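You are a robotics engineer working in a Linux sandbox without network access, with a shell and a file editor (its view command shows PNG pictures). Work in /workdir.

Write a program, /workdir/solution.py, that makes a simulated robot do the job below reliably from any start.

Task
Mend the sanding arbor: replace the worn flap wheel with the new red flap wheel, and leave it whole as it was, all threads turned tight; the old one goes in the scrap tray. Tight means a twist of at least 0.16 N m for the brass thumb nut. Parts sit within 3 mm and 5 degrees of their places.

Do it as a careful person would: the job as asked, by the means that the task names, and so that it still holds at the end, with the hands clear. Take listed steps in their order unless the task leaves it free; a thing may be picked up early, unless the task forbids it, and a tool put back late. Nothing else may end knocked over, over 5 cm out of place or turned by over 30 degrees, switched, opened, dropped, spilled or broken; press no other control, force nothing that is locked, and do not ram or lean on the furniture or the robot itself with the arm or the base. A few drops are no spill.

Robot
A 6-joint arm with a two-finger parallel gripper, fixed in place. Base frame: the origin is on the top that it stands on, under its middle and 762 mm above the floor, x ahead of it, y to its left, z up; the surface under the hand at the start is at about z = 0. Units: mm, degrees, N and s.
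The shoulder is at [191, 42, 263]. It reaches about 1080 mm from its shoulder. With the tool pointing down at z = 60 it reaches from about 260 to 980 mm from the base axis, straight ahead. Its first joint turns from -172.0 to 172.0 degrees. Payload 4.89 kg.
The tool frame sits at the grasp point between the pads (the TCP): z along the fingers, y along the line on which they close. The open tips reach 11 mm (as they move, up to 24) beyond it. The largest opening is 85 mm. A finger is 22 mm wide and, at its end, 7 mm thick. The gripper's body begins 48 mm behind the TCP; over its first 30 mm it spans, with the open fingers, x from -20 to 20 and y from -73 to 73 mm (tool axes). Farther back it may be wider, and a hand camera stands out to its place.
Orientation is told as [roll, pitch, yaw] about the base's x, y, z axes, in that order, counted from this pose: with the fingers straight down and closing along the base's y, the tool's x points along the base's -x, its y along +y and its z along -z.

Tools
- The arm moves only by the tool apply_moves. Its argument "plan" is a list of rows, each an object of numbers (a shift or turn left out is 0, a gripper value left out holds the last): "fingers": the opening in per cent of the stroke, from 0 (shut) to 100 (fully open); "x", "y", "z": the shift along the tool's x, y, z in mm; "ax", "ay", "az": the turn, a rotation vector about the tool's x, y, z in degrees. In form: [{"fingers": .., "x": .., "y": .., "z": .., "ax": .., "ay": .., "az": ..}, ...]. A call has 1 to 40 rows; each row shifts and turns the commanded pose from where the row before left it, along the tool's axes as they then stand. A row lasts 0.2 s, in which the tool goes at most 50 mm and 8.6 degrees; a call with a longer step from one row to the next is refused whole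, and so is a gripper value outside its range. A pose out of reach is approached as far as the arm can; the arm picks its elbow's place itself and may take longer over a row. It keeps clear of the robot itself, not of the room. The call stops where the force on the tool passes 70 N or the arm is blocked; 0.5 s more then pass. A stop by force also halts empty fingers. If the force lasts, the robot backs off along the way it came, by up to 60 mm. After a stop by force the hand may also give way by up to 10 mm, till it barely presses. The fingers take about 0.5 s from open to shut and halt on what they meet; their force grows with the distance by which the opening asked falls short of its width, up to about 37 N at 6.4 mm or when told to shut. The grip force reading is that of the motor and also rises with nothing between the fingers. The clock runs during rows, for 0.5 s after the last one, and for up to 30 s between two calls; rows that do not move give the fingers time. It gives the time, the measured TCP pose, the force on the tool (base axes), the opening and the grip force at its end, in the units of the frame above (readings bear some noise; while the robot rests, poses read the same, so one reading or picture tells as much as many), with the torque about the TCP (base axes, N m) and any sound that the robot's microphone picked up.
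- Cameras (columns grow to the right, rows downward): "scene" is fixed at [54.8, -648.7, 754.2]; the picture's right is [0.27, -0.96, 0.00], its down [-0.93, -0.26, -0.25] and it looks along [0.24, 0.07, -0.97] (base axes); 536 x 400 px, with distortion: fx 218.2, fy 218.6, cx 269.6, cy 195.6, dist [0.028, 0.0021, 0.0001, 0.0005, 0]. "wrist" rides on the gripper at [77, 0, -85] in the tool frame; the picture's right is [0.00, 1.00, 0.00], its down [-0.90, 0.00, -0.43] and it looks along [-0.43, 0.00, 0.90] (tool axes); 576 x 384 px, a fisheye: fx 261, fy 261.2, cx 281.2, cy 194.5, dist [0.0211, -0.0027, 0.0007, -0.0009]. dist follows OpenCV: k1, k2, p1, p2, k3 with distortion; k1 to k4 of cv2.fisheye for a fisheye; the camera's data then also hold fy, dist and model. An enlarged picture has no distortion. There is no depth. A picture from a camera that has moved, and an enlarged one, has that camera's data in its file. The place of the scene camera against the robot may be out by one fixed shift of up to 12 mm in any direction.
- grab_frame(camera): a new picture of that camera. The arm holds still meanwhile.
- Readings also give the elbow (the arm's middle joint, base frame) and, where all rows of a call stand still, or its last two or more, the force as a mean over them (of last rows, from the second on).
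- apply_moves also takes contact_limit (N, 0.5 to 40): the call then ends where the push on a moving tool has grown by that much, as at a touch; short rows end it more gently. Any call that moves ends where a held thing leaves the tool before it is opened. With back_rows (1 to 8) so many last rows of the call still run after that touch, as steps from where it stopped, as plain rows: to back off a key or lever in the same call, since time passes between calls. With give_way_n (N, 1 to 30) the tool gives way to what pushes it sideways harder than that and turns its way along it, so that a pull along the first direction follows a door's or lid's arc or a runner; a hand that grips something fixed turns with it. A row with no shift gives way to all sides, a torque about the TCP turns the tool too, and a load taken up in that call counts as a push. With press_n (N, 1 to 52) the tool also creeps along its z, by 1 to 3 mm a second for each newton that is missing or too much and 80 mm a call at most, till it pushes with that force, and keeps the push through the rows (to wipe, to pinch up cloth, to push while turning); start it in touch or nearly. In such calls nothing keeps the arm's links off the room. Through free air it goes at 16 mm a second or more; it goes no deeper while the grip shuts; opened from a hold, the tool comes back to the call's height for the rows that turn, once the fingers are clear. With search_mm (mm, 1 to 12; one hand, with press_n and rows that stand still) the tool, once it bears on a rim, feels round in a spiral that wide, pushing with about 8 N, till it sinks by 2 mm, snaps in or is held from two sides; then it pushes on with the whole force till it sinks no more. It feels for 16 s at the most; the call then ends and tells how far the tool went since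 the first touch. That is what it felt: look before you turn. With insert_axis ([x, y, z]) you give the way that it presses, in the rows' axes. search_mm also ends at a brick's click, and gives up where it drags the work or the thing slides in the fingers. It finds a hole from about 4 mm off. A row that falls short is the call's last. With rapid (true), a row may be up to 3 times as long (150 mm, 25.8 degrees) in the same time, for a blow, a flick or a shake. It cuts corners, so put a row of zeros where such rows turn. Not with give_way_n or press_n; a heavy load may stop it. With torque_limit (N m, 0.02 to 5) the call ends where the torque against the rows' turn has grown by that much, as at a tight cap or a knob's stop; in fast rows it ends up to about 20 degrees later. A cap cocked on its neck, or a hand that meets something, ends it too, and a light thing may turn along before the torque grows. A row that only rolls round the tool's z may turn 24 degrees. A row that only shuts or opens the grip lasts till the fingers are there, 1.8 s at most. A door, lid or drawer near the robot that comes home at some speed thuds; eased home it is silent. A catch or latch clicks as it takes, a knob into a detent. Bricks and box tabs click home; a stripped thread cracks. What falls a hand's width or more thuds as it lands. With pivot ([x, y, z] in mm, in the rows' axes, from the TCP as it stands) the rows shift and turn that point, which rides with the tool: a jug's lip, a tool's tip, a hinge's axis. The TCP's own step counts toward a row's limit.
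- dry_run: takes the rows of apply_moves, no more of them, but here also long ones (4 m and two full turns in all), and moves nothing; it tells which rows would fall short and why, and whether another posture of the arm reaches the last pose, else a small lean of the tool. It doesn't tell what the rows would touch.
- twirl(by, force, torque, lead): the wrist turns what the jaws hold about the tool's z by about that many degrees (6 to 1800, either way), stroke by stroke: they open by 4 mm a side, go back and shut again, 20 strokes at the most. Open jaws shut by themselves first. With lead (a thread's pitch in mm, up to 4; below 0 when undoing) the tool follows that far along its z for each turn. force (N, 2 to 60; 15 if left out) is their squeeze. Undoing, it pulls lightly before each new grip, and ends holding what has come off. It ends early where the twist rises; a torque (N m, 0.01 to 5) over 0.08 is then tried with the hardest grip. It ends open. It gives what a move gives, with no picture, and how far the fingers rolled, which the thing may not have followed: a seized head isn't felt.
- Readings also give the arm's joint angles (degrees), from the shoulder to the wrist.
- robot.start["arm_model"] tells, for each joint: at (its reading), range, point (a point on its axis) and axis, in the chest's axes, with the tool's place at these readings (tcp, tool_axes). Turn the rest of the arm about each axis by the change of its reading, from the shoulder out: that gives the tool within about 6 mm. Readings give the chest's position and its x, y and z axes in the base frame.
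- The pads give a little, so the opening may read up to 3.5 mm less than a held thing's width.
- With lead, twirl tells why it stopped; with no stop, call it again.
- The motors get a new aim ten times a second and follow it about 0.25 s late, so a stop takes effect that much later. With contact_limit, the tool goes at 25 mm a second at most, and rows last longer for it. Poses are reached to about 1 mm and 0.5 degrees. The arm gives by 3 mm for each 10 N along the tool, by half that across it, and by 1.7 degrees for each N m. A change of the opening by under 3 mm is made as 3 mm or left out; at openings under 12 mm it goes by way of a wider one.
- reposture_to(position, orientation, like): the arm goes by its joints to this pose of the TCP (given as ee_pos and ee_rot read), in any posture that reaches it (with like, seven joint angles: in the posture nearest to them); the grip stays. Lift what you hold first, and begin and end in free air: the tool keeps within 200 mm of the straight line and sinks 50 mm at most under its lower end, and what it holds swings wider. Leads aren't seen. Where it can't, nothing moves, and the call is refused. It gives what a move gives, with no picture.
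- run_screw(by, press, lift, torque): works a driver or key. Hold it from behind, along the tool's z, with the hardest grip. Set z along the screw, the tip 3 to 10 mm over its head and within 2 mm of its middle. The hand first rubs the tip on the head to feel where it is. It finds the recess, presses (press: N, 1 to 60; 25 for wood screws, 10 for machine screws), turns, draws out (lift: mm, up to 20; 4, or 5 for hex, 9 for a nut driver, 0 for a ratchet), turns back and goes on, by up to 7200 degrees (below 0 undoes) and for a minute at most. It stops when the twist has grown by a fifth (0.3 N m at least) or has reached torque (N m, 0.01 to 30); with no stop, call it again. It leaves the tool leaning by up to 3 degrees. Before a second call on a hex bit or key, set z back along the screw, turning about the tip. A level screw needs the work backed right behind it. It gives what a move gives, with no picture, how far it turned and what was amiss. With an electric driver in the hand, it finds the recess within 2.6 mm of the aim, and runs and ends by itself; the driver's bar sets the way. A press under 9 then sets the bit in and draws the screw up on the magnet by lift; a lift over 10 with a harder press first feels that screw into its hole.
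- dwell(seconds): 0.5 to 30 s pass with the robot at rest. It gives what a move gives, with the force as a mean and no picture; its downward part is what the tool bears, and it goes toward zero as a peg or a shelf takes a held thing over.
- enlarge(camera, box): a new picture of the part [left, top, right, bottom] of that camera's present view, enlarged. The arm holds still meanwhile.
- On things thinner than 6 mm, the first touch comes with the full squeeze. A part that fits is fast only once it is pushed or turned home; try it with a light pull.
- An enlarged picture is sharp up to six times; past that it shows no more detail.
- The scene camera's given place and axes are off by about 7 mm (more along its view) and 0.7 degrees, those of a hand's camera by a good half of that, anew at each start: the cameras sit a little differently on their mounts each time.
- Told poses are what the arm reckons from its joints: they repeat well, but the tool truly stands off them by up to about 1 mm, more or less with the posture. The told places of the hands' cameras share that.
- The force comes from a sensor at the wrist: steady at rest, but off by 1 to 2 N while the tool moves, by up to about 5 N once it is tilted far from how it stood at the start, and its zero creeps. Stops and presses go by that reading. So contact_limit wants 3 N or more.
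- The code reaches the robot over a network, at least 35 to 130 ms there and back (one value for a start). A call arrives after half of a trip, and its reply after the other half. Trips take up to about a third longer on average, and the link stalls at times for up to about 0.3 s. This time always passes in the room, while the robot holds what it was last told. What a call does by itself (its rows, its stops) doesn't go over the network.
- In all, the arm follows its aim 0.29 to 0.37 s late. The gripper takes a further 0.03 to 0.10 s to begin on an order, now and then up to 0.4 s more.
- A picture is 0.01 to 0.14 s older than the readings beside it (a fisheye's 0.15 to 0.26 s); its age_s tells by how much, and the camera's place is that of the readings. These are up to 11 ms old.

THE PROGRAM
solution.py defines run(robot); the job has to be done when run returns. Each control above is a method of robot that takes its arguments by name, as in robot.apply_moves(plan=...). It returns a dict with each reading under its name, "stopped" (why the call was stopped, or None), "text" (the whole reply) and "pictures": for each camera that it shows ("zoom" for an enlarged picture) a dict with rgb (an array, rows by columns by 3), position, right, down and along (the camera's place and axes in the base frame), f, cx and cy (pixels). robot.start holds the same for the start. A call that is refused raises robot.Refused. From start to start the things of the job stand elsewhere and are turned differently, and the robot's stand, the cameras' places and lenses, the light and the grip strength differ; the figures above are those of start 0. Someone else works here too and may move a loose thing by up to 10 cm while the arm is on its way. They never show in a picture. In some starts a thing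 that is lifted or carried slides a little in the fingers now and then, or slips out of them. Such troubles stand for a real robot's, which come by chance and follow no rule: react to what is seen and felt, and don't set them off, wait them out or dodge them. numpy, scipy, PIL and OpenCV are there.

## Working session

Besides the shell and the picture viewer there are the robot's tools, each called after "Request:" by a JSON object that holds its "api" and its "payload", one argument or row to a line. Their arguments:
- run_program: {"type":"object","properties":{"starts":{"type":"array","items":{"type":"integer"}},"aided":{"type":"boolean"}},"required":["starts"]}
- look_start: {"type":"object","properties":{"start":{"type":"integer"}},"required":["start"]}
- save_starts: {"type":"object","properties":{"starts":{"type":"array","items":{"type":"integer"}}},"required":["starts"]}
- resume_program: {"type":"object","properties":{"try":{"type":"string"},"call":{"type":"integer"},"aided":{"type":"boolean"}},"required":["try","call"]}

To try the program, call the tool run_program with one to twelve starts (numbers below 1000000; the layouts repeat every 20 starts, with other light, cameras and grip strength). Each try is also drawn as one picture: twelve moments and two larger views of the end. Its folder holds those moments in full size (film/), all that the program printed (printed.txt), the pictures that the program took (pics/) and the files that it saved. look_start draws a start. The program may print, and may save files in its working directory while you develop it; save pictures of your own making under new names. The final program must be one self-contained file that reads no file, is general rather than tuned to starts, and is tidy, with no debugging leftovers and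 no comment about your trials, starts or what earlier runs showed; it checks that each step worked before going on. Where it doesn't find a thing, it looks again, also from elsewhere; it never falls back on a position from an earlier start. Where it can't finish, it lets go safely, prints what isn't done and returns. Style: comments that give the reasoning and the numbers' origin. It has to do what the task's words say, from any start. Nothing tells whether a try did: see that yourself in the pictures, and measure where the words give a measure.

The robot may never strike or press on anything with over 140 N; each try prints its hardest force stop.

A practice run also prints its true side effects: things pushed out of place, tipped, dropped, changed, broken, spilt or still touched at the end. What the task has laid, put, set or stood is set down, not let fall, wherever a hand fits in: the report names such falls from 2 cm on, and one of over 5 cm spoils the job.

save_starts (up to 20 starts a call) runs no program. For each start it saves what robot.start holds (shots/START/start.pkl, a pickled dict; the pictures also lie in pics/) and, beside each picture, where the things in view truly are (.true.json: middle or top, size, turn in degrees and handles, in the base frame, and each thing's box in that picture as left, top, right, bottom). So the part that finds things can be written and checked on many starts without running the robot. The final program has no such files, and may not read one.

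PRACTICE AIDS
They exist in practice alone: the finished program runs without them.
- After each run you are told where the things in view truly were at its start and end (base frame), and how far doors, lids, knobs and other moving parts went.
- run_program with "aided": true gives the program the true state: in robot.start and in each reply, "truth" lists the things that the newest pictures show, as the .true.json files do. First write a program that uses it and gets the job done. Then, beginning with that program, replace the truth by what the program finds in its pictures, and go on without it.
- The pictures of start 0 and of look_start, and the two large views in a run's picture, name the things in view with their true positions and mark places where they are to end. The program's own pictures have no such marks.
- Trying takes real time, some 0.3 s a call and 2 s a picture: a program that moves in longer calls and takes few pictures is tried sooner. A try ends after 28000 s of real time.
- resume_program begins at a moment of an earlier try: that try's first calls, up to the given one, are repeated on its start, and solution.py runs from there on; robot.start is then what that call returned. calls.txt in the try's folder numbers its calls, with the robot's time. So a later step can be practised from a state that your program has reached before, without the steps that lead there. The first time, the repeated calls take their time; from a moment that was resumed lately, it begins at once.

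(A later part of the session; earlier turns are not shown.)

```bash
cd /workdir; python dev/sum.py 034 | cut -c1-220 | head -120; for d in runs/034_*; do echo == $d; grep -h "PRINT" $d/log.txt | cut -c1-160 | sort | uniq -c | sort -rn | head -6; done
```

```text
== 034_start101
   30: blue thumnut [z20 t180] g(-28,6.1) [z27 t90] g(-28,12.0) [z20 t0] 112 s
   109: blue clamfla [z49 t0] g(0,3.8) slip [z19 t180] g(-32,4.1) gone................................. [z19 t180] g(-32,4.1) [z19 t0] 522 s
   317: side clamfla [z19 t0] g(0,12.0) [z19 t0] 68 s
   375: edge flapwhe [z27 t180] [z27 t180] g(-20,1.1) [z41 t90] g(-36,12.0) [z27 t0] 125 s
   457: rim flapwhe [z41 t90] [z41 t90] g(36,7.0) [z27 t180] 86 s
   519: blue clamfla [z19 t180] g(-32,11.5) [z19 t0] 77 s
   579: rim thumnut [z20 t180] g(0,12.0) [z20 t180] g(-40,8.7) [z20 t0] 111 s
   664: rim clamfla [z19 t0] g(0,3.0) slip [z19 t0] g(0,2.9) [z19 t0] 91 s
   The arbor has the red wheel, its nut is tight, and the worn wheel lies
== 034_start104
   31: fling thumnut.. [z20 t0] g(-4,0.7) [z20 t0] 104 s
   87: blue clamfla [z19 t180] g(-40,12.0) slip [z19 t180] g(-36,12.0) [z19 t0] 101 s
   169: rim clamfla [z19 t0] g(-4,0.6) [z19 t0] 69 s
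   228: edge flapwhe [z27 t180] [z27 t180] g(-32,10.6) OWNWAY [z27 t180] g(-32,10.7) OWNWAY [z27 t180] g(-32,10.6) OWNWAY [z27 t180] g(-32,10.6) OWNWAY [z27 t180] g(-32,10.6) OWNWAY [z27 t180] g(-32,10.7) OWNWAY [z27 t18
   350: flip flapwhe [z27 t0] g(0,12.0) [z27 t0] 66 s
   408: rim clamfla [z19 t0] g(0,3.1) [z19 t0] 68 s
   slip
   482: flip thumnut [z20 t0] g(0,12.0) [z20 t0] 68 s
   540: flip clamfla [z49 t0] g(0,3.4) [z19 t0] 66 s
   The arbor has the red wheel, its nut is tight, and the worn wheel lies
== 034_start107
   35: blue thumnut [z20 t0] g(0,2.0) slip [z20 t0] g(0,12.0) [z20 t0] 81 s
   109: fling clamfla. [z19 t0] g(-4,12.0) [z19 t0] 64 s
   169: edge clamfla [z59 t0] g(0,0.4) [z19 t0] 57 s
   226: edge flapwhe. [z22 t165] g(-40,12.0) [z41 t90] g(-20,10.4) [z27 t0] 122 s
   309: edge flapwhe. [z81 t90] g(-36,4.1) [z27 t180] 90 s
   369: side clamfla [z19 t0] g(0,12.0) slip [z19 t0] g(0,12.0) [z19 t0] 91 s
   445: fling thumnut. [z27 t90] [z27 t90] g(0,0.4) MET [z27 t90] g(0,0.3) MET [z27 t90] g(0,0.4) the hand didn't get to its goal; looking again [z27 t90] [z27 t90] g(0,0.3) the hand didn't get to its goal; looking again
   635: rim clamfla [z19 t180] g(-32,7.8) slip [z19 t180] g(-32,11.1) [z19 t0] 126 s
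   The arbor has the red wheel, its nut is tight, and the worn wheel lies
== 034_start112
   34: flip thumnut [z20 t0] g(0,12.0) slip [z20 t0] g(0,12.0) [z20 t0] 90 s
   107: rim clamfla [z19 t180] g(-40,2.9) gone. [z19 t180] g(-20,11.8) slip [z19 t180] g(-20,12.0) [z19 t0] 171 s
   210: flip clamfla [z19 t0] g(0,12.0) [z19 t0] 65 s
   270: rim flapwhe. [z15 t180] g(-40,12.0) [z41 t90] g(-8,11.0) [z27 t0] 117 s
   350: rim flapwhe [z41 t90] [z41 t90] g(20,10.3) [z27 t180] 83 s
   414: rim clamfla [z19 t0] g(4,-0.2) [z19 t0] 68 s
   472: blue thumnut [z20 t180] g(-20,11.4) [z20 t180] g(-40,12.0) [z20 t0] 110 s
   557: edge clamfla [z59 t0] g(-4,-0.1) [z19 t0] 52 s
   The arbor has the red wheel, its nut is tight, and the worn wheel lies
== 034_start114
   31: flip thumnut [z20 t0] g(0,12.0) [z20 t0] 62 s
   slip
   98: rim clamfla [z19 t180] g(-24,12.0) [z19 t180] g(-40,12.0) [z19 t0] 133 s
   187: flip clamfla [z19 t0] g(0,12.0) [z19 t0] 64 s
   245: side flapwhe [z27 t0] g(0,12.0) [z27 t0] 67 s
   295: rim flapwhe. [z15 t180] g(0,12.0) slip. [z24 t161] g(-20,12.0) [z27 t180] 106 s
   385: rim clamfla. [z23 t180] g(-24,8.9) [z19 t180] g(-32,11.5) [z19 t180] g(-40,12.0) [z19 t0] 203 s
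   507: side thumnut [z20 t180] g(-36,1.5) gone [z20 t180] g(-36,2.0) INWAY [z27 t90] [z27 t90] g(-20,12.0) slip [z20 t0] g(0,11.7) [z20 t0] 207 s
   642: blue clamfla [z19 t0] g(0,3.7) [z19 t0] 54 s
   The arbor has the red wheel, its nut is tight, and the worn wheel lies
== 034_start116
   30: fling thumnut [z60 t0] [z60 t0] g(12,-0.9) [z20 t0] 71 s
   83: rim clamfla [z19 t0] g(0,3.7) [z19 t0] 55 s
   140: blue clamfla [z19 t0] g(0,1.3) [z19 t0] 53 s
   197: side flapwhe [z41 t90] g(20,-1.1) NUDGE [z41 t90] g(-4,-1.5) NUDGE [z41 t90] g(16,3.1) [z27 t0] 133 s
   274: fling flapwhe. [z67 t0] g(0,5.2) [z27 t0] 75 s
   335: rim clamfla [z54 t0] g(0,5.8) [z19 t0] 52 s
   393: fling thumnut. [z18 t22] g(32,0.0) slip [z17 t27] g(32,0.3) [z20 t0] 120 s
   472: rim clamfla... [z7 t0] g(0,12.0) [z19 t0] 81 s
   The arbor has the red wheel, its nut is tight, and the worn wheel lies
== 034_start118
   31: blue thumnut [z20 t180] g(-28,10.7) [z27 t90] g(-24,12.0) [z20 t0] 108 s
   108: blue clamfla [z19 t180] [z19 t180] g(-24,11.8) the hand didn't get to its goal; looking again the hand didn't get to its goal; looking again the hand didn't get to its goal; looking again the hand didn't get to i
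   227: fling clamfla. [z19 t0] g(0,10.9) [z19 t0] 59 s
   287: blue flapwhe [z41 t90] [z41 t90] [z41 t90] g(-28,-0.5) [z27 t0] 99 s
   348: fling flapwhe. [z21 t167] g(-12,12.0) [z27 t180] [z27 t180] 85 s
   411: edge clamfla [z19 t180] g(-40,6.6) gone [z19 t180] g(-40,6.6) [z19 t0] 117 s
   485: fling thumnut. [z60 t0] g(36,3.2) [z20 t0] 84 s
   547: edge clamfla [z19 t180] g(-16,0.6) [z19 t180] g(-40,12.0) [z19 t0] 127 s
   The arbor has the red wheel, its nut is tight, and the worn wheel lies
== 034_start119
   29: blue thumnut [z20 t180] g(-40,12.0) [z27 t90] [z27 t90] g(-8,12.0) [z20 t0] 132 s
   108: side clamfla [z19 t0] g(0,12.0) [z19 t0] 65 s
   166: flip clamfla [z19 t0] g(0,12.0) [z19 t0] 69 s
   226: rim flapwhe [z42 t40] g(12,11.0) [z27 t0] 77 s
   277: edge flapwhe [z67 t0] g(0,5.1) [z27 t0] 61 s
   333: rim clamfla.. [z19 t0] g(-4,-1.3) NUDGE [z19 t0] g(0,12.0) [z19 t0] 117 s
   409: fling thumnut [z20 t180] g(-36,1.1) gone [z20 t180] g(-36,1.1) [z27 t90] [z27 t90] g(-12,12.0) [z20 t0] 166 s
   509: side clamfla [z19 t180] g(-20,0.4) gone [z19 t180] g(-20,0.4) [z19 t0] 121 s
   The arbor has the red wheel, its nut is tight, and the worn wheel lies
== runs/034_start101
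     10 PRINT the part slipped out of the fingers; looking again
      1 PRINT the clamping flange is no longer where it was; looking again
      1 PRINT The arbor has the red wheel, its nut is tight, and the worn wheel lies in the tray.
== runs/034_start104
     10 PRINT the part slipped out of the fingers; looking again
      6 PRINT the robot is in its own way; looking again
      1 PRINT The arbor has the red wheel, its nut is tight, and the worn wheel lies in the tray.
== runs/034_start107
     11 PRINT the part slipped out of the fingers; looking again
      5 PRINT the hand didn't get to its goal; looking again
      2 PRINT the fingers met something on the way down to the brass thumb nut; looking again
      2 PRINT the brass thumb nut lay in a tight spot; looking again
      1 PRINT The arbor has the red wheel, its nut is tight, and the worn wheel lies in the tray.
== runs/034_start112
     10 PRINT the part slipped out of the fingers; looking again
      1 PRINT the clamping flange is no longer where it was; looking again
      1 PRINT The arbor has the red wheel, its nut is tight, and the worn wheel lies in the tray.
== runs/034_start114
     11 PRINT the part slipped out of the fingers; looking again
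      1 PRINT the brass thumb nut is no longer where it was; looking again
      1 PRINT something is in the way of the brass thumb nut; looking again
      1 PRINT The arbor has the red wheel, its nut is tight, and the worn wheel lies in the tray.
== runs/034_start116
      9 PRINT the part slipped out of the fingers; looking again
      2 PRINT the red flap wheel lay in a tight spot; looking again
      1 PRINT The arbor has the red wheel, its nut is tight, and the worn wheel lies in the tray.
== runs/034_start118
      8 PRINT the part slipped out of the fingers; looking again
      6 PRINT the hand didn't get to its goal; looking again
      1 PRINT the clamping flange is no longer where it was; looking again
      1 PRINT The arbor has the red wheel, its nut is tight, and the worn wheel lies in the tray.
== runs/034_start119
      8 PRINT the part slipped out of the fingers; looking again
      1 PRINT the clamping flange lay in a tight spot; looking again
      1 PRINT the clamping flange is no longer where it was; looking again
      1 PRINT the brass thumb nut is no longer where it was; looking again
      1 PRINT The arbor has the red wheel, its nut is tight, and the worn wheel lies in the tray.
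```

```bash
cd /workdir; cat dev/hook.py | head -80; echo; grep -n "own way" -B14 -A3 runs/034_start104/log.txt | cut -c1-200 | sed -n 1,60p
```

```text
# ================================================================ development hook
import pickle as _pk, sys as _sys, time as _time, traceback as _tb
_LOG = open('log.txt', 'w'); _REC = []; _S = dict(n=0, truth=[], t=0)
def _log(*a): print(*a, file=_LOG, flush=True)
def _f(v, k=1): return '[' + ' '.join(f'{x:.{k}f}' for x in v) + ']'
def _who(d=2):
    f = _sys._getframe(d); out = []
    while f and len(out) < 2:
        n = f.f_code.co_name
        if n not in ('rows', 'move', 'look', 'note', 'call', 'wrapped', '<lambda>', 'travel', 'rise', 'settle'): out.append(n)
        f = f.f_back
    return '<'.join(out)
def _true(name):
    for t in _S['truth']:
        if t['name'] == name and 'centre' in t: return f"TRUE {t['centre']} y{t['yaw']} t{t['tilt']}".replace('.0', '').replace(',', '')
    return ''
class _Spy:
    def __init__(s, r):
        s._r = r; s.Refused = r.Refused; s.start = {k: v for k, v in r.start.items() if k != 'truth'}
    def __getattr__(s, name):
        def call(**kw):
            if 'before' in _S: _S['before'](s, name, kw)
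            r = getattr(s._r, name)(**kw); _S['n'] += 1
            if r.get('truth'): _S['truth'] = r['truth']
            for p in r.get('pictures', {}).values(): p['n'] = _S['n']; p['truth'] = r.get('truth')
            if 'ee_pos' in r:
                _S['t'] = r['t']
                o = ' '.join(f'{k}={v}' for k, v in kw.items() if k not in ('plan', 'position', 'like'))
                _log(_S['n'], r['t'], name[:5], _who(), _f(r['ee_pos']), _f(r['ee_rot']), 'F', _f(r.get('mean force', r['ft_force'])), 'Mz', r['moment'][2], 'w', r['gripper_width'], o,
                     r.get('fingers rolled', ''), r.get('the tool went since the first touch', ''), (r['stopped'] or '').split(';')[0][:90], r.get('sound', ''))
            return r
        return call
def _pack(v):
    cv2.imwrite('v%03d.png' % v.data.get('n', 0), v.rgb[..., ::-1])
    return dict({k: x for k, x in v.data.items() if k != 'rgb'}, hand=v.hand, mount=_S['job'].arm.mount)
def _wrap_fit(name):
    fn = globals()[name]
    def wrapped(shape, views, guess, *a):
        t0 = _time.process_time(); p = fn(shape, views, guess, *a)
        if _who() .startswith('calibrate'): return p
        vs = views if isinstance(views, list) else [views]
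        _log('    FIT', _who(), shape.name, [v.data.get('n') for v in vs], 'mid', _f(shape.middle(p)), 'axis', _f(np.degrees(p.axis[:2])), 't%.1f' % p.tilt, 'score %.2f' % p.score, _true(shape.name), '%.1fs' % (_time.process_time() - t0))
        g = guess[0] if isinstance(guess, list) else guess
        _REC.append(dict(who=_who(), part=shape.name, views=[_pack(v) for v in vs], guess=(g.foot, g.axis) if isinstance(g, Pose) else g, fit=(p.foot, p.axis, p.score)))
        _pk.dump(_REC, open('fits.pkl', 'wb'))
        return p
    globals()[name] = wrapped
_wrap_fit('find_level'); _wrap_fit('find_any')
_cal = calibrate
def calibrate(*a):
    m, p, miss = _cal(*a); _log('    CAL', _f(m, 2), _f(p.foot), '%.2f miss %.2f' % (p.score, miss), _true(NUT.name)); return m, p, miss
_init = Job.__init__
def _job_init(s, robot): _init(s, robot); _S['job'] = s
Job.__init__ = _job_init
_print = print
def print(*a, **k):
    _print(*a, **k)
    if 'file' not in k: _print('PRINT', *a, file=_LOG, flush=True)
_run = run
def run(robot):
    try: _run(_Spy(robot))
    except Exception:
        _log(_tb.format_exc()); _print('CRASH', _tb.format_exc().splitlines()[-1])

228-299 595.9 apply _toss<deliver [181.0 -654.1 174.1] [0.2 0.0 -40.8] F [-0.1 -0.2 -0.4] Mz 0.01 w 56.4     
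229-TOSS edge red flap wheel
230-300 599.0 apply _toss<deliver [181.0 -654.1 173.8] [0.2 0.0 -40.8] F [0.2 0.4 0.2] Mz 0.0 w 0.0     
231-PRINT the part slipped out of the fingers; looking again
232-301 600.6 apply open<release [181.0 -654.1 173.8] [0.2 0.0 -40.8] F [0.2 0.4 0.2] Mz 0.01 w 12.0     
233-303 603.1 apply close_look<inspect [180.1 -592.8 190.1] [-0.1 0.2 0.1] F [0.0 -0.0 0.1] Mz -0.01 w 85.2     
234-306 605.3 apply close_look<inspect [234.2 -722.9 190.4] [0.1 -0.2 0.1] F [0.3 0.0 0.3] Mz 0.0 w 85.2     
235-    FIT inspect<locate red flap wheel [304, 307] mid [195.2 -670.7 88.7] axis [-0.0 0.0] t0.0 score 0.43 TRUE [130 -586 27] y12 t180 0.4s
236-309 607.9 apply survey<surveys [200.8 -662.4 329.7] [-0.1 0.0 -0.4] F [0.1 0.7 0.2] Mz -0.01 w 85.2     
237-312 610.7 apply close_look<inspect [171.0 -477.5 190.4] [-0.1 -0.1 0.1] F [0.1 0.0 0.0] Mz 0.01 w 85.2     
238-315 613.1 apply close_look<inspect [170.8 -695.6 188.9] [0.2 0.0 0.1] F [0.1 -0.3 0.2] Mz 0.01 w 85.2     
239-    FIT inspect<locate red flap wheel [313, 316] mid [130.5 -586.3 26.5] axis [-0.0 -0.0] t180.0 score 0.52 TRUE [130 -586 27] y12 t180 0.4s
240-318 615.5 apply look_round<pick [191.1 -586.0 189.9] [0.1 0.0 0.2] F [-0.2 0.8 -0.2] Mz 0.0 w 85.2     
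241-    GRIP red flap wheel yaw -0 pitch -32 open 76 room 10.6
242:PRINT the robot is in its own way; looking again
243-330 619.1 apply open<release [191.1 -586.1 189.9] [0.2 0.0 0.1] F [-0.3 0.0 0.1] Mz 0.0 w 85.2     
244-332 621.0 apply close_look<inspect [170.4 -475.3 189.7] [-0.4 0.0 0.1] F [-0.4 0.8 0.1] Mz 0.0 w 85.2     
245-335 623.4 apply close_look<inspect [169.7 -696.6 189.2] [0.2 0.3 -0.3] F [0.0 -0.3 0.3] Mz 0.0 w 85.2     
246-    FIT inspect<locate red flap wheel [333, 336] mid [130.5 -586.1 26.6] axis [-0.0 -0.0] t180.0 score 0.51 TRUE [130 -586 27] y12 t180 0.4s
247-338 625.8 apply look_round<pick [190.3 -586.1 190.7] [-0.1 -0.3 0.3] F [-0.1 0.4 -0.1] Mz 0.0 w 85.2     
248-    GRIP red flap wheel yaw -0 pitch -32 open 76 room 10.7
249:PRINT the robot is in its own way; looking again
250-350 629.4 apply open<release [190.2 -586.3 190.7] [-0.1 -0.3 0.2] F [-0.0 -0.3 0.1] Mz 0.0 w 85.2     
251-352 631.3 apply close_look<inspect [171.0 -474.6 189.5] [0.0 0.2 -0.3] F [-0.3 0.6 -0.1] Mz 0.0 w 85.2     
252-355 633.7 apply close_look<inspect [171.2 -696.3 190.0] [-0.1 -0.1 0.2] F [-0.1 -0.1 0.3] Mz -0.01 w 85.2     
253-    FIT inspect<locate red flap wheel [353, 356] mid [130.6 -586.2 26.6] axis [-0.0 -0.0] t180.0 score 0.51 TRUE [130 -586 27] y12 t180 0.3s
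254-358 636.1 apply look_round<pick [190.7 -586.4 190.6] [-0.1 -0.1 0.2] F [-0.1 0.5 -0.1] Mz 0.0 w 85.2     
255-    GRIP red flap wheel yaw -0 pitch -32 open 76 room 10.6
256:PRINT the robot is in its own way; looking again
257-370 639.6 apply open<release [190.6 -586.5 190.5] [-0.1 -0.1 0.2] F [-0.1 -0.1 -0.1] Mz 0.0 w 85.2     
258-372 641.5 apply close_look<inspect [170.4 -475.5 190.2] [0.3 0.2 -0.2] F [-0.3 0.9 -0.1] Mz 0.01 w 85.2     
259-375 644.0 apply close_look<inspect [170.7 -695.8 191.0] [0.0 -0.1 -0.2] F [0.0 -0.0 0.5] Mz -0.01 w 85.2     
260-    FIT inspect<locate red flap wheel [373, 376] mid [130.6 -586.0 26.2] axis [-0.0 0.0] t180.0 score 0.51 TRUE [130 -586 27] y12 t180 0.3s
261-378 646.3 apply look_round<pick [190.1 -585.8 189.7] [-0.2 -0.1 0.3] F [0.2 0.6 -0.1] Mz 0.01 w 85.2     
262-    GRIP red flap wheel yaw -0 pitch -32 open 76 room 10.6
263:PRINT the robot is in its own way; looking again
264-390 649.8 apply open<release [190.0 -585.8 189.7] [-0.2 -0.1 0.3] F [0.2 -0.2 0.0] Mz 0.0 w 85.2     
265-392 651.7 apply close_look<inspect [171.5 -474.6 190.1] [0.2 0.2 -0.1] F [-0.2 0.8 0.2] Mz -0.01 w 85.2     
266-395 654.2 apply close_look<inspect [170.6 -696.2 190.5] [0.0 -0.1 -0.1] F [0.3 -0.2 0.1] Mz 0.0 w 85.2     
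267-    FIT inspect<locate red flap wheel [393, 396] mid [130.5 -586.2 27.0] axis [-0.0 -0.0] t180.0 score 0.52 TRUE [130 -586 27] y12 t180 0.3s
268-398 656.6 apply look_round<pick [189.6 -586.3 189.3] [-0.1 -0.1 -0.1] F [-0.1 0.5 0.1] Mz 0.01 w 85.2     
269-    GRIP red flap wheel yaw -0 pitch -32 open 76 room 10.6
270:PRINT the robot is in its own way; looking again
271-410 660.1 apply open<release [189.6 -586.4 189.4] [-0.1 -0.1 -0.1] F [-0.1 -0.1 0.3] Mz 0.01 w 85.2     
272-412 662.0 apply close_look<inspect [170.3 -474.5 190.0] [-0.1 -0.1 -0.1] F [-0.2 0.8 0.3] Mz 0.0 w 85.2     
273-415 664.4 apply close_look<inspect [171.8 -696.4 189.5] [-0.2 0.1 0.4] F [0.2 -0.1 0.5] Mz 0.0 w 85.2     
274-    FIT inspect<locate red flap wheel [413, 416] mid [130.5 -586.2 26.5] axis [-0.0 0.0] t180.0 score 0.53 TRUE [130 -586 27] y12 t180 0.3s
275-418 666.8 apply look_round<pick [190.1 -586.7 190.3] [0.3 0.1 -0.1] F [-0.1 0.3 0.1] Mz 0.0 w 85.2     
276-    GRIP red flap wheel yaw -0 pitch -32 open 76 room 10.7
277:PRINT the robot is in its own way; looking again
278-430 670.4 apply open<release [190.2 -586.6 190.3] [0.3 0.1 -0.1] F [-0.2 -0.4 0.1] Mz 0.0 w 85.2     
279-432 672.2 apply close_look<inspect [170.9 -474.8 190.5] [0.2 -0.1 -0.1] F [-0.1 0.6 0.2] Mz 0.0 w 85.2     
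280-435 674.7 apply close_look<inspect [171.1 -696.1 191.1] [-0.1 0.1 -0.1] F [0.3 -0.2 0.4] Mz 0.0 w 85.2     
```

```bash
cd /workdir; grep -n "get to its goal" -B12 -A1 runs/034_start118/log.txt | cut -c1-200 | sed -n 1,70p
```

```text
130-    FIT fit<measure_in_hand clamping flange [176] mid [166.0 528.7 33.9] axis [0.7 0.2] t179.3 score 0.55 TRUE [165 529 34] y-97 t179 0.1s
131-    FIT fit<measure_in_hand clamping flange [176] mid [165.4 529.9 33.1] axis [0.4 0.7] t179.2 score 0.54 TRUE [165 529 34] y-97 t179 0.0s
132-    FIT fit<measure_in_hand clamping flange [176] mid [164.4 531.7 32.0] axis [-0.2 1.3] t178.7 score 0.47 TRUE [165 529 34] y-97 t179 0.0s
133-    FIT fit<measure_in_hand clamping flange [176] mid [162.4 535.2 28.2] axis [0.8 -1.7] t178.1 score 0.23 TRUE [165 529 34] y-97 t179 0.0s
134-    FIT fit<measure_in_hand clamping flange [176] mid [161.4 535.2 23.8] axis [1.4 -1.7] t177.8 score 0.09 TRUE [165 529 34] y-97 t179 0.0s
135-    FIT fit<measure_in_hand clamping flange [176] mid [162.8 533.9 19.1] axis [1.3 -2.9] t176.8 score 0.07 TRUE [165 529 34] y-97 t179 0.0s
136-177 424.1 apply withdraw<choose [168.2 522.0 174.7] [0.1 -24.1 115.0] F [-0.2 -0.9 -0.5] Mz -0.02 w 34.7     
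137-178 426.0 apply withdraw<choose [168.1 522.0 175.5] [-0.3 -0.1 115.1] F [-0.6 -1.2 -0.3] Mz 0.01 w 34.7     
138-181 432.0 apply set_down<park [237.7 760.2 82.3] [0.2 46.2 15.0] F [-0.9 -1.7 -0.2] Mz -0.16 w 34.7     
139-182 434.4 apply set_down<park [237.5 760.3 49.1] [-0.5 46.0 14.5] F [-0.8 -1.8 0.6] Mz -0.17 w 34.7 contact_limit=5    
140-183 436.5 apply set_down<park [238.0 760.3 41.8] [-0.5 46.0 15.1] F [-0.3 -1.9 1.0] Mz -0.2 w 34.7 contact_limit=4   stopped in row 8: the force on the tool changed by as much as was asked 
141-184 441.8 apply set_down<park [265.4 768.5 40.8] [0.5 46.7 15.2] F [-7.7 -4.1 21.9] Mz -0.22 w 34.5 contact_limit=25    
142:PRINT the hand didn't get to its goal; looking again
143-185 448.3 apply sticks<recover [266.1 766.4 165.9] [0.2 46.1 15.1] F [-0.6 -1.7 -0.3] Mz -0.18 w 34.5 contact_limit=10    
144:PRINT the hand didn't get to its goal; looking again
145-186 450.0 apply withdraw<choose [260.3 752.0 175.3] [0.6 46.1 15.3] F [-0.7 -1.9 -0.9] Mz -0.25 w 34.5     
146-187 452.2 apply withdraw<choose [260.3 751.5 174.7] [-0.2 -0.1 14.8] F [-0.2 -1.4 0.3] Mz 0.01 w 34.5     
147-190 455.9 apply set_down<park [237.9 760.4 83.6] [0.3 46.2 15.2] F [-1.1 -2.2 -0.1] Mz -0.2 w 34.5     
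148-191 458.3 apply set_down<park [237.6 760.9 49.5] [-0.3 46.0 14.7] F [-1.1 -1.6 0.7] Mz -0.11 w 34.5 contact_limit=5    
149-192 460.5 apply set_down<park [238.5 759.9 41.2] [-0.3 46.0 14.7] F [-0.7 -2.1 1.5] Mz -0.19 w 34.5 contact_limit=4   stopped in row 8: the force on the tool changed by as much as was asked 
150-193 465.8 apply set_down<park [265.8 768.3 41.0] [0.7 46.5 15.8] F [-8.2 -3.0 23.8] Mz -0.17 w 34.5 contact_limit=25    
151:PRINT the hand didn't get to its goal; looking again
152-194 472.3 apply sticks<recover [265.6 766.8 165.4] [0.3 45.7 15.6] F [-0.8 -1.8 0.1] Mz -0.15 w 34.5 contact_limit=10    
153:PRINT the hand didn't get to its goal; looking again
154-195 474.0 apply withdraw<choose [260.4 752.0 175.5] [0.3 45.7 15.6] F [-0.7 -2.1 -0.7] Mz -0.22 w 34.5     
155-196 476.2 apply withdraw<choose [260.3 751.3 175.5] [0.1 0.1 15.3] F [0.5 -0.9 0.1] Mz -0.01 w 34.5     
156-199 479.9 apply set_down<park [238.1 760.4 83.0] [0.2 46.1 15.1] F [-0.7 -1.8 -0.4] Mz -0.17 w 34.5     
157-200 482.3 apply set_down<park [238.1 760.4 49.1] [-0.5 45.9 14.6] F [-1.0 -2.1 0.6] Mz -0.19 w 34.5 contact_limit=5    
158-201 484.5 apply set_down<park [238.4 761.1 41.1] [0.1 46.2 15.1] F [-0.9 -2.0 1.8] Mz -0.19 w 34.5 contact_limit=4   stopped in row 8: the force on the tool changed by as much as was asked 
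159-202 489.8 apply set_down<park [265.6 768.6 40.9] [0.4 46.6 15.2] F [-8.6 -4.3 23.5] Mz -0.22 w 34.5 contact_limit=25    
160:PRINT the hand didn't get to its goal; looking again
161-203 496.3 apply sticks<recover [264.8 767.9 165.5] [0.0 45.9 15.0] F [-0.8 -2.0 0.6] Mz -0.19 w 34.5 contact_limit=10    
162:PRINT the hand didn't get to its goal; looking again
163-204 498.0 apply withdraw<choose [259.6 752.2 174.7] [0.0 45.9 15.0] F [-0.8 -1.8 -1.0] Mz -0.17 w 34.5     
```

```bash
cd /workdir; grep -n "get to its goal" -B9 -A1 runs/034_start107/log.txt | grep -v "FIT fit" | cut -c1-190 | sed -n 1,48p; echo; sed -n 281,300p runs/034_start104/log.txt | cut -c1-170
```

```text
486-612 1004.6 apply close_look<inspect [243.8 -852.2 189.3] [0.0 -0.1 -179.9] F [-0.5 0.6 0.3] Mz 0.0 w 85.3     
487-    FIT inspect<locate brass thumb nut [610, 613] mid [197.4 -852.0 27.5] axis [-0.1 -57.3] t90.0 score 0.43 TRUE [198 -854 27] y180 t90 1.1s
488-615 1011.5 apply survey<surveys [200.7 -716.7 329.1] [0.0 -0.4 -0.2] F [-0.3 0.9 0.2] Mz -0.02 w 85.3     
489-618 1013.7 apply look_round<pick [257.3 -851.7 189.0] [0.1 0.1 0.2] F [-0.1 0.5 0.2] Mz -0.03 w 85.3     
490-    GRIP brass thumb nut yaw -90 pitch 0 open 47.5 room 0.4
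491-623 1015.5 apply nudge<pick [196.7 -843.6 175.7] [-0.3 0.2 0.0] F [-0.7 0.4 -0.1] Mz -0.02 w 0.0     
492-624 1020.7 apply nudge<pick [198.5 -844.2 71.8] [0.2 -0.1 0.1] F [-0.6 0.6 0.2] Mz 0.01 w 0.0 contact_limit=5    
493-625 1023.1 apply nudge<pick [197.5 -844.2 62.7] [0.2 -0.1 0.1] F [-0.4 0.3 1.1] Mz 0.0 w 0.0 contact_limit=3   stopped in row 9: the force on the tool changed by as much as was asked 
494-626 1026.0 apply nudge<pick [197.8 -824.0 45.4] [-0.2 0.2 -0.4] F [-0.6 0.6 0.0] Mz 0.01 w 0.0 press_n=4    
495:PRINT the hand didn't get to its goal; looking again
496-627 1027.4 apply open<release [197.8 -824.0 45.4] [-0.2 0.2 -0.4] F [-0.7 0.6 0.0] Mz 0.0 w 11.9     
--
502-639 1047.0 apply close_look<inspect [154.1 -753.6 190.3] [0.0 0.3 0.0] F [-0.3 1.2 -0.1] Mz -0.01 w 85.3     
503-    FIT inspect<locate brass thumb nut [631, 634, 637, 640] mid [200.1 -851.8 26.3] axis [-0.0 -57.3] t90.0 score 0.41 TRUE [200 -854 27] y180 t90 4.1s
504-642 1053.2 apply survey<surveys [201.0 -717.8 329.8] [0.2 0.0 0.0] F [-0.4 1.2 0.5] Mz 0.0 w 85.3     
505-645 1055.3 apply look_round<pick [259.7 -852.2 190.8] [-0.1 -0.1 0.0] F [-0.3 0.2 -0.1] Mz -0.01 w 85.3     
506-    GRIP brass thumb nut yaw -90 pitch 0 open 47.5 room 0.3
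507-650 1057.2 apply nudge<pick [200.7 -843.7 175.3] [-0.1 -0.1 0.0] F [-0.9 0.8 0.0] Mz -0.01 w 0.0     
508-651 1062.4 apply nudge<pick [199.1 -843.3 71.4] [-0.1 -0.1 0.0] F [-0.5 0.7 0.3] Mz 0.02 w 0.0 contact_limit=5    
509-652 1064.8 apply nudge<pick [199.7 -844.4 62.8] [0.2 0.3 0.0] F [-0.4 0.5 0.7] Mz 0.01 w 0.0 contact_limit=3   stopped in row 9: the force on the tool changed by as much as was asked 
510-653 1067.6 apply nudge<pick [199.6 -823.9 47.3] [-0.1 -0.1 0.0] F [-0.6 0.5 0.1] Mz 0.0 w 0.0 press_n=4    
511:PRINT the hand didn't get to its goal; looking again
512-654 1069.1 apply open<release [199.6 -823.9 47.3] [-0.1 -0.1 0.0] F [-0.4 0.5 0.3] Mz -0.01 w 11.9     
--
515-660 1078.5 apply close_look<inspect [245.7 -852.3 190.0] [-0.1 0.2 179.8] F [-0.5 0.6 0.4] Mz -0.02 w 85.3     
516-    FIT inspect<locate brass thumb nut [658, 661] mid [200.0 -852.2 26.5] axis [-0.1 -57.3] t90.0 score 0.42 TRUE [201 -854 27] y180 t90 1.2s
517-663 1085.4 apply survey<surveys [201.3 -715.9 330.4] [0.0 -0.1 -0.1] F [-0.6 0.6 0.3] Mz -0.01 w 85.3     
518-666 1087.6 apply look_round<pick [259.4 -852.5 189.9] [0.0 -0.1 -0.1] F [-0.0 -0.1 -0.1] Mz -0.01 w 85.3     
519-    GRIP brass thumb nut yaw -90 pitch 4 open 47.5 room 0.1
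520-671 1089.4 apply nudge<pick [200.2 -844.7 175.4] [0.0 0.0 -0.1] F [-1.0 0.8 -0.4] Mz -0.01 w 0.0     
521-672 1094.7 apply nudge<pick [199.8 -845.2 72.0] [-0.1 0.0 0.4] F [-0.6 0.5 0.1] Mz 0.01 w 0.0 contact_limit=5    
522-673 1097.0 apply nudge<pick [199.5 -844.9 63.1] [0.0 0.0 -0.1] F [-0.6 0.5 0.9] Mz 0.02 w 0.0 contact_limit=3   stopped in row 9: the force on the tool changed by as much as was asked 
523-674 1099.9 apply nudge<pick [199.5 -825.0 46.4] [0.0 0.0 -0.1] F [-0.7 0.6 0.1] Mz -0.02 w 0.0 press_n=4    
524:PRINT the hand didn't get to its goal; looking again
525-675 1101.3 apply open<release [199.5 -825.0 46.4] [0.0 0.0 -0.1] F [-0.6 0.5 0.2] Mz -0.02 w 11.9     
--
531-687 1121.1 apply close_look<inspect [154.3 -752.3 189.7] [0.1 -0.1 0.0] F [-0.9 1.2 -0.3] Mz -0.01 w 85.3     
532-    FIT inspect<locate brass thumb nut [679, 682, 685, 688] mid [200.1 -852.0 26.3] axis [-0.3 -57.3] t90.0 score 0.40 TRUE [201 -854 27] y180 t90 3.8s
533-690 1127.0 apply survey<surveys [201.0 -717.5 330.2] [0.1 -0.1 0.0] F [-0.4 0.6 0.1] Mz -0.02 w 85.3     
534-693 1129.1 apply look_round<pick [259.2 -852.1 189.6] [-0.1 0.3 -0.1] F [-0.3 0.1 -0.1] Mz 0.0 w 85.3     
535-    GRIP brass thumb nut yaw -90 pitch 0 open 47.5 room 0.4
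536-698 1131.5 apply nudge<pick [200.1 -844.6 176.1] [0.1 -0.1 0.0] F [-0.2 0.5 0.0] Mz 0.0 w 0.0     
537-699 1136.8 apply nudge<pick [200.3 -844.6 71.1] [0.1 -0.1 0.0] F [-0.6 0.6 0.4] Mz 0.0 w 0.0 contact_limit=5    
538-700 1139.0 apply nudge<pick [200.5 -844.6 63.0] [-0.3 0.2 0.0] F [-0.7 0.5 1.1] Mz 0.01 w 0.0 contact_limit=3   stopped in row 8: the force on the tool changed by as much as was asked 
539-701 1142.0 apply nudge<pick [200.1 -825.0 53.1] [0.1 -0.1 0.0] F [-0.6 1.0 0.9] Mz -0.01 w 0.0 press_n=4    
540:PRINT the hand didn't get to its goal; looking again
541-702 1143.5 apply open<release [200.1 -825.0 52.9] [0.1 -0.1 0.0] F [-0.8 0.5 0.2] Mz 0.0 w 11.9     
--

    FIT inspect<locate red flap wheel [433, 436] mid [130.7 -586.2 26.6] axis [-0.0 -0.0] t180.0 score 0.53 TRUE [130 -586 27] y12 t180 0.4s
438 677.1 apply look_round<pick [189.6 -586.7 189.8] [-0.2 0.1 -0.1] F [0.3 0.5 0.0] Mz 0.0 w 85.2     
    GRIP red flap wheel yaw -0 pitch -32 open 76 room 10.5
450 682.5 apply reach_for<pick [123.7 -586.5 170.8] [0.3 -30.8 0.1] F [2.0 3.0 1.5] Mz -0.19 w 76.4     
451 686.9 apply lower_hand<reach_for [123.1 -586.9 87.0] [-0.2 -32.1 0.1] F [2.3 3.1 1.7] Mz -0.22 w 76.4 contact_limit=6    
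    FIT confirm<recheck red flap wheel [452] mid [129.5 -586.1 27.2] axis [0.1 0.1] t179.8 score 0.51 TRUE [130 -586 27] y12 t180 0.2s
453 688.6 apply reach_for<pick [122.2 -585.6 87.0] [-0.2 -32.1 0.1] F [2.3 3.1 1.7] Mz -0.17 w 76.4     
454 691.7 apply lower_hand<reach_for [121.9 -585.8 39.5] [-0.1 -31.6 0.0] F [2.2 3.3 1.6] Mz -0.2 w 76.4 contact_limit=6    
    FIT confirm<recheck red flap wheel [455] mid [129.2 -586.1 27.2] axis [0.2 0.3] t179.6 score 0.44 TRUE [130 -586 27] y12 t180 0.2s
456 693.7 apply shut<pick [121.8 -585.8 39.7] [0.0 -31.7 0.0] F [2.2 3.3 1.9] Mz -0.22 w 58.0     
457 695.1 apply pick<attempt [121.7 -586.3 54.3] [-0.1 -31.7 0.0] F [2.3 3.5 0.5] Mz -0.23 w 58.0     
    FIT fit<measure_in_hand red flap wheel [458] mid [129.5 -587.1 41.7] axis [-0.5 1.5] t178.5 score 0.39 TRUE [130 -586 41] y12 t180 0.2s
    FIT fit<measure_in_hand red flap wheel [458] mid [132.9 -586.8 40.9] axis [-0.2 2.2] t177.7 score 0.36 TRUE [130 -586 41] y12 t180 0.1s
    FIT fit<measure_in_hand red flap wheel [458] mid [134.8 -585.7 39.3] axis [-3.2 0.9] t176.7 score 0.34 TRUE [130 -586 41] y12 t180 0.1s
    FIT fit<measure_in_hand red flap wheel [458] mid [135.9 -585.3 34.0] axis [-3.4 0.4] t176.6 score 0.26 TRUE [130 -586 41] y12 t180 0.1s
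    FIT fit<measure_in_hand red flap wheel [458] mid [135.4 -586.0 30.2] axis [-3.8 -0.2] t176.2 score 0.20 TRUE [130 -586 41] y12 t180 0.1s
    FIT fit<measure_in_hand red flap wheel [458] mid [135.2 -583.9 26.9] axis [-2.6 -0.9] t177.2 score 0.17 TRUE [130 -586 41] y12 t180 0.1s
459 697.5 apply withdraw<choose [121.5 -586.9 161.1] [0.3 -31.8 -0.3] F [2.5 3.1 0.1] Mz -0.19 w 58.0     
460 699.5 apply withdraw<choose [121.4 -586.6 174.6] [-0.3 -0.1 -0.3] F [-0.4 0.3 -0.9] Mz 0.0 w 58.0     
463 707.4 apply set_down<park [316.5 -416.7 91.5] [-0.5 64.3 -150.1] F [2.9 4.8 0.5] Mz -0.27 w 58.0     
```

```bash
cd /workdir; n=$(grep -n "no longer where" runs/034_start101/log.txt | head -1 | cut -d: -f1); sed -n "$((n-16)),$((n+170))p" runs/034_start101/log.txt | grep -v "close_look\|FIT fit" | cut -c1-170
```

```text
172 412.3 apply withdraw<choose [149.1 -402.9 174.8] [-0.1 0.0 0.0] F [-0.3 0.4 0.2] Mz 0.0 w 0.0    stopped in row 4: the held thing left the tool 
PRINT the part slipped out of the fingers; looking again
173 413.8 apply open<release [149.1 -403.0 174.8] [-0.1 0.0 0.0] F [-0.1 -0.1 -0.6] Mz 0.0 w 11.9     
    FIT inspect<locate clamping flange [176, 179] mid [150.5 -373.2 18.7] axis [0.0 0.0] t180.0 score 0.64 TRUE [150 -373 19] y67 t180 0.3s
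181 420.6 apply look_round<pick [210.4 -372.7 189.6] [0.3 0.1 -0.1] F [-0.3 0.4 -0.9] Mz 0.01 w 85.3     
    GRIP clamping flange yaw 100 pitch -32 open 54 room 4.1
185 430.3 apply reach_for<pick [151.6 -381.8 176.8] [0.2 -31.9 99.8] F [-1.0 1.9 -2.5] Mz -0.02 w 54.4     
186 431.6 apply reach_for<pick [151.6 -381.7 172.7] [0.2 -31.9 99.8] F [-0.8 1.3 -2.4] Mz -0.02 w 54.4     
187 436.8 apply lower_hand<reach_for [151.5 -381.5 70.9] [0.2 -31.9 99.8] F [-0.6 1.2 -2.4] Mz 0.0 w 54.4 contact_limit=6    
    FIT confirm<recheck clamping flange [188] mid [150.4 -374.8 18.6] axis [-0.0 0.1] t179.9 score 0.55 TRUE [150 -373 19] y67 t180 0.1s
189 438.3 apply reach_for<pick [151.9 -383.1 70.8] [-0.2 -32.3 100.0] F [-0.7 1.5 -2.3] Mz 0.0 w 54.4     
190 440.7 apply lower_hand<reach_for [152.6 -383.5 38.8] [-0.3 -31.8 100.5] F [-0.4 1.4 -2.3] Mz 0.01 w 54.4 contact_limit=6    
    FIT confirm<recheck clamping flange [191] mid [150.8 -370.3 18.7] axis [-0.1 0.1] t179.9 score 0.17 TRUE [150 -373 19] y67 t180 0.2s
PRINT the clamping flange is no longer where it was; looking again
192 442.5 apply open<release [152.6 -383.5 38.9] [-0.3 -31.8 100.5] F [-0.4 1.5 -2.3] Mz 0.02 w 66.3     
193 444.4 apply withdraw<release [153.4 -382.6 174.9] [-0.3 -31.8 100.5] F [-0.7 1.9 -1.9] Mz -0.02 w 66.3     
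194 446.3 apply withdraw<release [153.3 -383.1 174.8] [0.3 0.1 100.3] F [-0.4 -0.4 -0.3] Mz -0.01 w 66.3     
196 454.3 apply survey<surveys [199.7 -620.7 329.4] [0.3 0.0 0.1] F [-0.0 -0.0 -0.3] Mz 0.02 w 85.3     
    FIT inspect<locate clamping flange [200, 203] mid [329.6 -552.2 14.4] axis [0.0 0.0] t180.0 score 0.15 TRUE [150 -373 19] y67 t180 2.3s
    FIT inspect<locate clamping flange [206, 209] mid [173.6 -620.9 116.3] axis [0.0 -0.0] t0.0 score 0.13 TRUE [150 -373 19] y67 t180 2.8s
    FIT inspect<locate clamping flange [206, 209, 212, 215] mid [173.2 -609.9 96.2] axis [0.0 0.0] t0.0 score 0.12 TRUE [150 -373 19] y67 t180 4.5s
217 483.5 apply survey<surveys [220.7 -619.9 330.5] [-0.3 -0.1 179.9] F [-0.1 0.5 -0.3] Mz 0.0 w 85.3     
    FIT inspect<locate clamping flange [221, 224] mid [137.0 -430.1 39.4] axis [-15.1 55.3] t90.0 score 0.11 TRUE [150 -373 19] y67 t180 2.4s
    FIT inspect<locate clamping flange [227, 230] mid [242.0 -383.9 39.4] axis [-24.8 51.7] t90.0 score 0.12 TRUE [150 -373 19] y67 t180 2.6s
    FIT inspect<locate clamping flange [233, 236] mid [216.8 -657.1 48.4] axis [0.2 -38.7] t137.5 score 0.07 TRUE [150 -373 19] y67 t180 2.7s
238 518.5 apply survey<surveys [150.4 -470.0 330.8] [0.1 0.2 0.1] F [-0.6 0.6 -0.6] Mz 0.0 w 85.3     
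    FIT inspect<locate clamping flange [242, 245] mid [141.6 -399.9 63.0] axis [-13.7 -1.7] t166.1 score 0.15 TRUE [150 -373 19] y67 t180 2.7s
    FIT inspect<locate clamping flange [242, 245, 248, 251] mid [135.8 -414.9 42.6] axis [-19.3 53.9] t90.0 score 0.10 TRUE [150 -373 19] y67 t180 4.9s
    FIT inspect<locate clamping flange [254, 257] mid [446.8 -533.6 32.4] axis [-0.1 -52.4] t113.9 score 0.13 TRUE [150 -373 19] y67 t180 2.9s
    FIT inspect<locate clamping flange [254, 257, 260, 263] mid [441.5 -543.5 18.3] axis [54.5 -17.8] t90.0 score 0.14 TRUE [150 -373 19] y67 t180 5.2s
265 570.0 apply survey<surveys [150.5 -770.8 330.0] [0.2 0.0 0.0] F [-0.2 0.3 -0.8] Mz -0.01 w 85.3     
    FIT inspect<locate clamping flange [269, 274] mid [83.4 -457.7 5.5] axis [-0.0 -0.0] t180.0 score 0.03 TRUE [150 -373 19] y67 t180 2.3s
    FIT inspect<locate clamping flange [277, 280] mid [106.4 -469.5 29.9] axis [-20.9 -0.6] t158.5 score 0.00 TRUE [150 -373 19] y67 t180 3.1s
282 595.1 apply survey<surveys [49.2 -619.7 330.3] [0.0 -0.1 -0.3] F [0.0 0.5 -0.2] Mz 0.0 w 85.3     
    FIT inspect<locate clamping flange [286, 289] mid [239.1 -370.4 30.6] axis [-12.4 -55.9] t90.0 score 0.13 TRUE [150 -373 19] y67 t180 2.8s
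    FIT inspect<locate clamping flange [292, 295] mid [138.8 -400.7 58.5] axis [10.2 -7.6] t167.2 score 0.15 TRUE [150 -373 19] y67 t180 2.4s
    FIT inspect<locate clamping flange [292, 295, 298, 301] mid [150.3 -373.5 28.1] axis [-0.2 -0.5] t0.5 score 0.27 TRUE [150 -373 19] y67 t180 4.1s
    FIT inspect<locate clamping flange [304, 307] mid [146.3 -399.1 61.9] axis [-11.0 -7.2] t166.7 score 0.14 TRUE [150 -373 19] y67 t180 2.4s
    FIT inspect<locate clamping flange [304, 307, 310, 313] mid [150.3 -372.7 27.5] axis [-1.3 3.7] t3.9 score 0.18 TRUE [150 -373 19] y67 t180 4.3s
    FIT inspect<locate clamping flange [316, 319] mid [244.9 -394.5 25.9] axis [-32.6 17.9] t139.5 score 0.14 TRUE [150 -373 19] y67 t180 2.5s
    FIT inspect<locate clamping flange [322, 327] mid [83.3 -388.5 5.2] axis [-0.0 -0.0] t180.0 score 0.03 TRUE [150 -373 19] y67 t180 2.4s
    FIT inspect<locate clamping flange [330, 333] mid [130.2 -441.1 24.5] axis [-34.1 19.2] t136.9 score 0.15 TRUE [150 -373 19] y67 t180 2.7s
    FIT inspect<locate clamping flange [336, 339] mid [145.7 -452.8 27.7] axis [-40.7 -40.4] t90.0 score 0.13 TRUE [150 -373 19] y67 t180 2.5s
    FIT inspect<locate clamping flange [336, 339, 342, 345] mid [136.7 -441.6 27.3] axis [47.9 -31.5] t90.0 score 0.12 TRUE [150 -373 19] y67 t180 5.3s
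    FIT inspect<locate clamping flange [348, 351] mid [167.4 -442.0 30.5] axis [29.5 -49.1] t90.0 score 0.12 TRUE [150 -373 19] y67 t180 3.0s
    FIT inspect<locate clamping flange [354, 357] mid [251.4 -410.5 47.5] axis [0.0 0.0] t0.0 score 0.12 TRUE [150 -373 19] y67 t180 3.0s
    FIT inspect<locate clamping flange [354, 357, 360, 363] mid [254.5 -401.9 29.0] axis [-36.6 -44.1] t90.0 score 0.15 TRUE [150 -373 19] y67 t180 4.4s
365 738.7 apply survey<surveys [200.3 -620.1 329.8] [0.2 0.0 0.0] F [-0.2 -0.0 -0.2] Mz 0.02 w 85.3     
    FIT inspect<locate clamping flange [369, 372] mid [137.3 -422.4 25.3] axis [-19.1 54.0] t90.0 score 0.09 TRUE [150 -373 19] y67 t180 2.6s
    FIT inspect<locate clamping flange [375, 378] mid [242.1 -379.8 38.2] axis [-15.1 55.3] t90.0 score 0.11 TRUE [150 -373 19] y67 t180 2.8s
    FIT inspect<locate clamping flange [381, 384] mid [252.1 -362.6 32.3] axis [38.7 42.2] t90.0 score 0.14 TRUE [150 -373 19] y67 t180 2.5s
386 765.8 apply survey<surveys [219.4 -619.9 329.0] [-0.1 0.2 179.9] F [-0.1 -0.1 -0.2] Mz 0.01 w 85.3     
    FIT inspect<locate clamping flange [390, 393] mid [330.0 -552.1 23.5] axis [0.0 -0.0] t0.0 score 0.15 TRUE [150 -373 19] y67 t180 2.4s
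    FIT inspect<locate clamping flange [396, 399] mid [181.1 -618.8 121.8] axis [0.0 -0.0] t180.0 score 0.12 TRUE [150 -373 19] y67 t180 2.6s
    FIT inspect<locate clamping flange [396, 399, 402, 405] mid [172.9 -617.5 108.6] axis [0.0 0.0] t0.0 score 0.11 TRUE [150 -373 19] y67 t180 4.4s
407 802.2 apply survey<surveys [150.9 -469.1 330.5] [0.0 0.0 -0.2] F [-0.1 0.2 -0.6] Mz -0.01 w 85.3     
    FIT inspect<locate clamping flange [411, 414] mid [461.1 -523.1 19.1] axis [-1.6 57.3] t90.0 score 0.16 TRUE [150 -373 19] y67 t180 2.4s
    FIT inspect<locate clamping flange [411, 414, 417, 420] mid [441.0 -542.8 25.2] axis [40.2 -3.3] t135.3 score 0.13 TRUE [150 -373 19] y67 t180 4.4s
422 828.4 apply survey<surveys [149.8 -770.3 330.7] [0.1 0.1 -0.2] F [-0.3 0.3 -0.5] Mz 0.0 w 85.3     
    FIT inspect<locate clamping flange [426, 429] mid [150.4 -373.3 19.1] axis [0.0 0.0] t180.0 score 0.63 TRUE [150 -373 19] y67 t180 0.3s
431 835.7 apply look_round<pick [210.4 -373.3 190.3] [0.1 -0.1 -0.3] F [-0.0 -0.5 -0.3] Mz 0.02 w 85.3     
    GRIP clamping flange yaw 100 pitch -32 open 54 room 4.1
435 845.5 apply reach_for<pick [151.2 -382.0 174.0] [0.1 -32.0 99.9] F [-0.7 1.7 -2.5] Mz -0.02 w 54.4     
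436 846.8 apply reach_for<pick [151.3 -381.8 170.0] [0.1 -32.0 100.0] F [-0.6 1.7 -2.6] Mz -0.01 w 54.4     
437 851.9 apply lower_hand<reach_for [151.5 -381.8 70.4] [0.1 -32.0 100.0] F [-0.5 2.0 -2.4] Mz 0.0 w 54.1 contact_limit=6    
    FIT confirm<recheck clamping flange [438] mid [150.4 -374.9 18.5] axis [-0.0 0.1] t179.9 score 0.58 TRUE [150 -373 19] y67 t180 0.1s
439 853.5 apply reach_for<pick [151.9 -383.2 69.3] [0.1 -32.0 100.0] F [-0.7 2.2 -2.3] Mz 0.0 w 54.4     
440 855.8 apply lower_hand<reach_for [152.3 -383.1 40.1] [0.1 -32.0 100.0] F [-0.6 1.8 -2.3] Mz -0.02 w 54.1 contact_limit=6    
    FIT confirm<recheck clamping flange [441] mid [151.4 -370.7 18.5] axis [-0.0 0.1] t179.9 score 0.18 TRUE [150 -373 19] y67 t180 0.1s
442 857.5 apply shut<pick [152.3 -383.4 40.3] [0.2 -32.1 99.9] F [-0.5 2.3 0.1] Mz -0.01 w 34.3     
443 858.8 apply pick<attempt [152.3 -383.4 54.5] [0.1 -32.0 100.0] F [-0.7 2.0 -3.1] Mz -0.04 w 34.3     
445 861.5 apply withdraw<choose [152.4 -383.4 175.1] [0.1 -32.0 100.0] F [-0.6 2.5 -2.4] Mz -0.01 w 34.3     
446 863.6 apply withdraw<choose [151.5 -382.6 175.3] [0.0 0.1 100.1] F [-0.4 0.0 -1.1] Mz -0.01 w 34.3     
449 872.5 apply set_down<park [309.0 -629.6 175.6] [-0.2 -0.3 57.9] F [-0.6 0.5 -1.1] Mz -0.02 w 34.3     
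450 876.6 apply set_down<park [324.8 -653.8 84.0] [-0.4 46.0 89.3] F [-0.3 -2.0 0.7] Mz -0.02 w 34.3     
451 879.1 apply set_down<park [325.2 -653.2 50.5] [0.3 45.8 90.3] F [-0.5 -2.0 0.6] Mz -0.01 w 34.3 contact_limit=5    
452 881.2 apply set_down<park [325.2 -653.4 44.1] [0.3 46.0 90.3] F [-0.2 -1.7 1.9] Mz -0.05 w 34.3 contact_limit=4   stopped in row 8: the force on the tool changed by a
453 886.5 apply set_down<park [325.1 -624.0 40.3] [-0.2 46.8 89.7] F [-1.3 -1.3 13.3] Mz -0.02 w 34.0 contact_limit=25    
454 888.9 apply open<release [325.0 -623.7 40.3] [-0.2 46.9 89.7] F [-0.6 -2.0 1.1] Mz 0.0 w 46.2     
455 890.6 apply withdraw<release [325.4 -625.6 169.5] [0.1 46.2 90.0] F [-0.2 -1.4 0.6] Mz -0.05 w 46.2     
456 892.9 apply withdraw<release [325.3 -625.3 175.1] [-0.2 -0.1 89.8] F [-0.1 0.7 -0.9] Mz -0.02 w 45.9     
    FIT inspect<locate clamping flange [459, 462] mid [326.0 -628.6 19.0] axis [-0.0 -0.0] t0.0 score 0.68 TRUE [325 -629 19] y-54 t0 0.3s
464 901.6 apply survey<cycle [199.8 -620.7 330.8] [0.1 0.1 0.2] F [-0.6 0.9 -0.6] Mz 0.01 w 85.3     
CYCLE clamping flange 522 s [195 -825 30] y-90 t0 [150 -431 27] y-90 t0 [195 -620 69] y-90 t0
    FIT inspect<locate clamping flange [468, 471] mid [325.9 -628.5 19.2] axis [-0.0 -0.0] t0.0 score 0.67 TRUE [325 -629 19] y-54 t0 0.3s
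473 908.7 apply look_round<pick [338.7 -628.5 190.1] [0.2 0.1 0.3] F [-0.2 1.1 -1.0] Mz -0.01 w 85.3     
    GRIP clamping flange yaw 20 pitch 0 open 40 room 12.0
477 911.3 apply reach_for<pick [325.7 -628.3 171.6] [-0.3 0.0 19.7] F [0.2 0.0 -0.5] Mz 0.0 w 40.8     
478 916.5 apply lower_hand<reach_for [325.7 -628.0 70.7] [0.1 -0.4 20.2] F [-0.0 0.3 -0.8] Mz 0.0 w 40.8 contact_limit=6    
    FIT confirm<recheck clamping flange [479] mid [325.9 -629.1 18.6] axis [-0.0 -0.0] t0.1 score 0.74 TRUE [325 -629 19] y-54 t0 0.1s
480 918.0 apply reach_for<pick [325.9 -629.6 70.5] [0.1 0.3 19.7] F [-0.1 0.4 -0.7] Mz 0.01 w 40.8     
481 920.3 apply lower_hand<reach_for [325.8 -628.5 42.1] [0.1 0.3 20.2] F [0.1 0.3 -0.7] Mz -0.01 w 40.8 contact_limit=6    
    FIT confirm<recheck clamping flange [482] mid [325.7 -629.3 18.8] axis [-0.1 -0.1] t0.1 score 0.82 TRUE [325 -629 19] y-54 t0 0.2s
483 922.1 apply shut<pick [325.9 -628.4 41.3] [-0.3 0.0 20.2] F [0.4 0.6 0.0] Mz -0.01 w 20.4     
484 923.4 apply pick<attempt [325.6 -628.7 56.1] [-0.3 0.0 20.2] F [-0.2 0.2 -1.1] Mz 0.0 w 20.4     
486 925.6 apply withdraw<_toss [326.0 -629.3 175.4] [0.1 0.0 20.2] F [0.1 0.8 -1.0] Mz 0.0 w 20.4     
488 934.5 apply _toss<deliver [276.3 -662.6 175.8] [-0.1 62.4 137.0] F [-0.5 -2.6 1.9] Mz 0.15 w 20.4     
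489 936.2 apply _toss<deliver [276.2 -662.3 150.0] [-0.3 70.2 136.9] F [-0.1 -2.2 1.7] Mz 0.1 w 20.4     
TOSS side clamping flange
490 939.1 apply _toss<deliver [276.2 -662.3 150.0] [-0.3 70.2 136.9] F [-0.1 -2.3 2.0] Mz 0.06 w 0.0     
```

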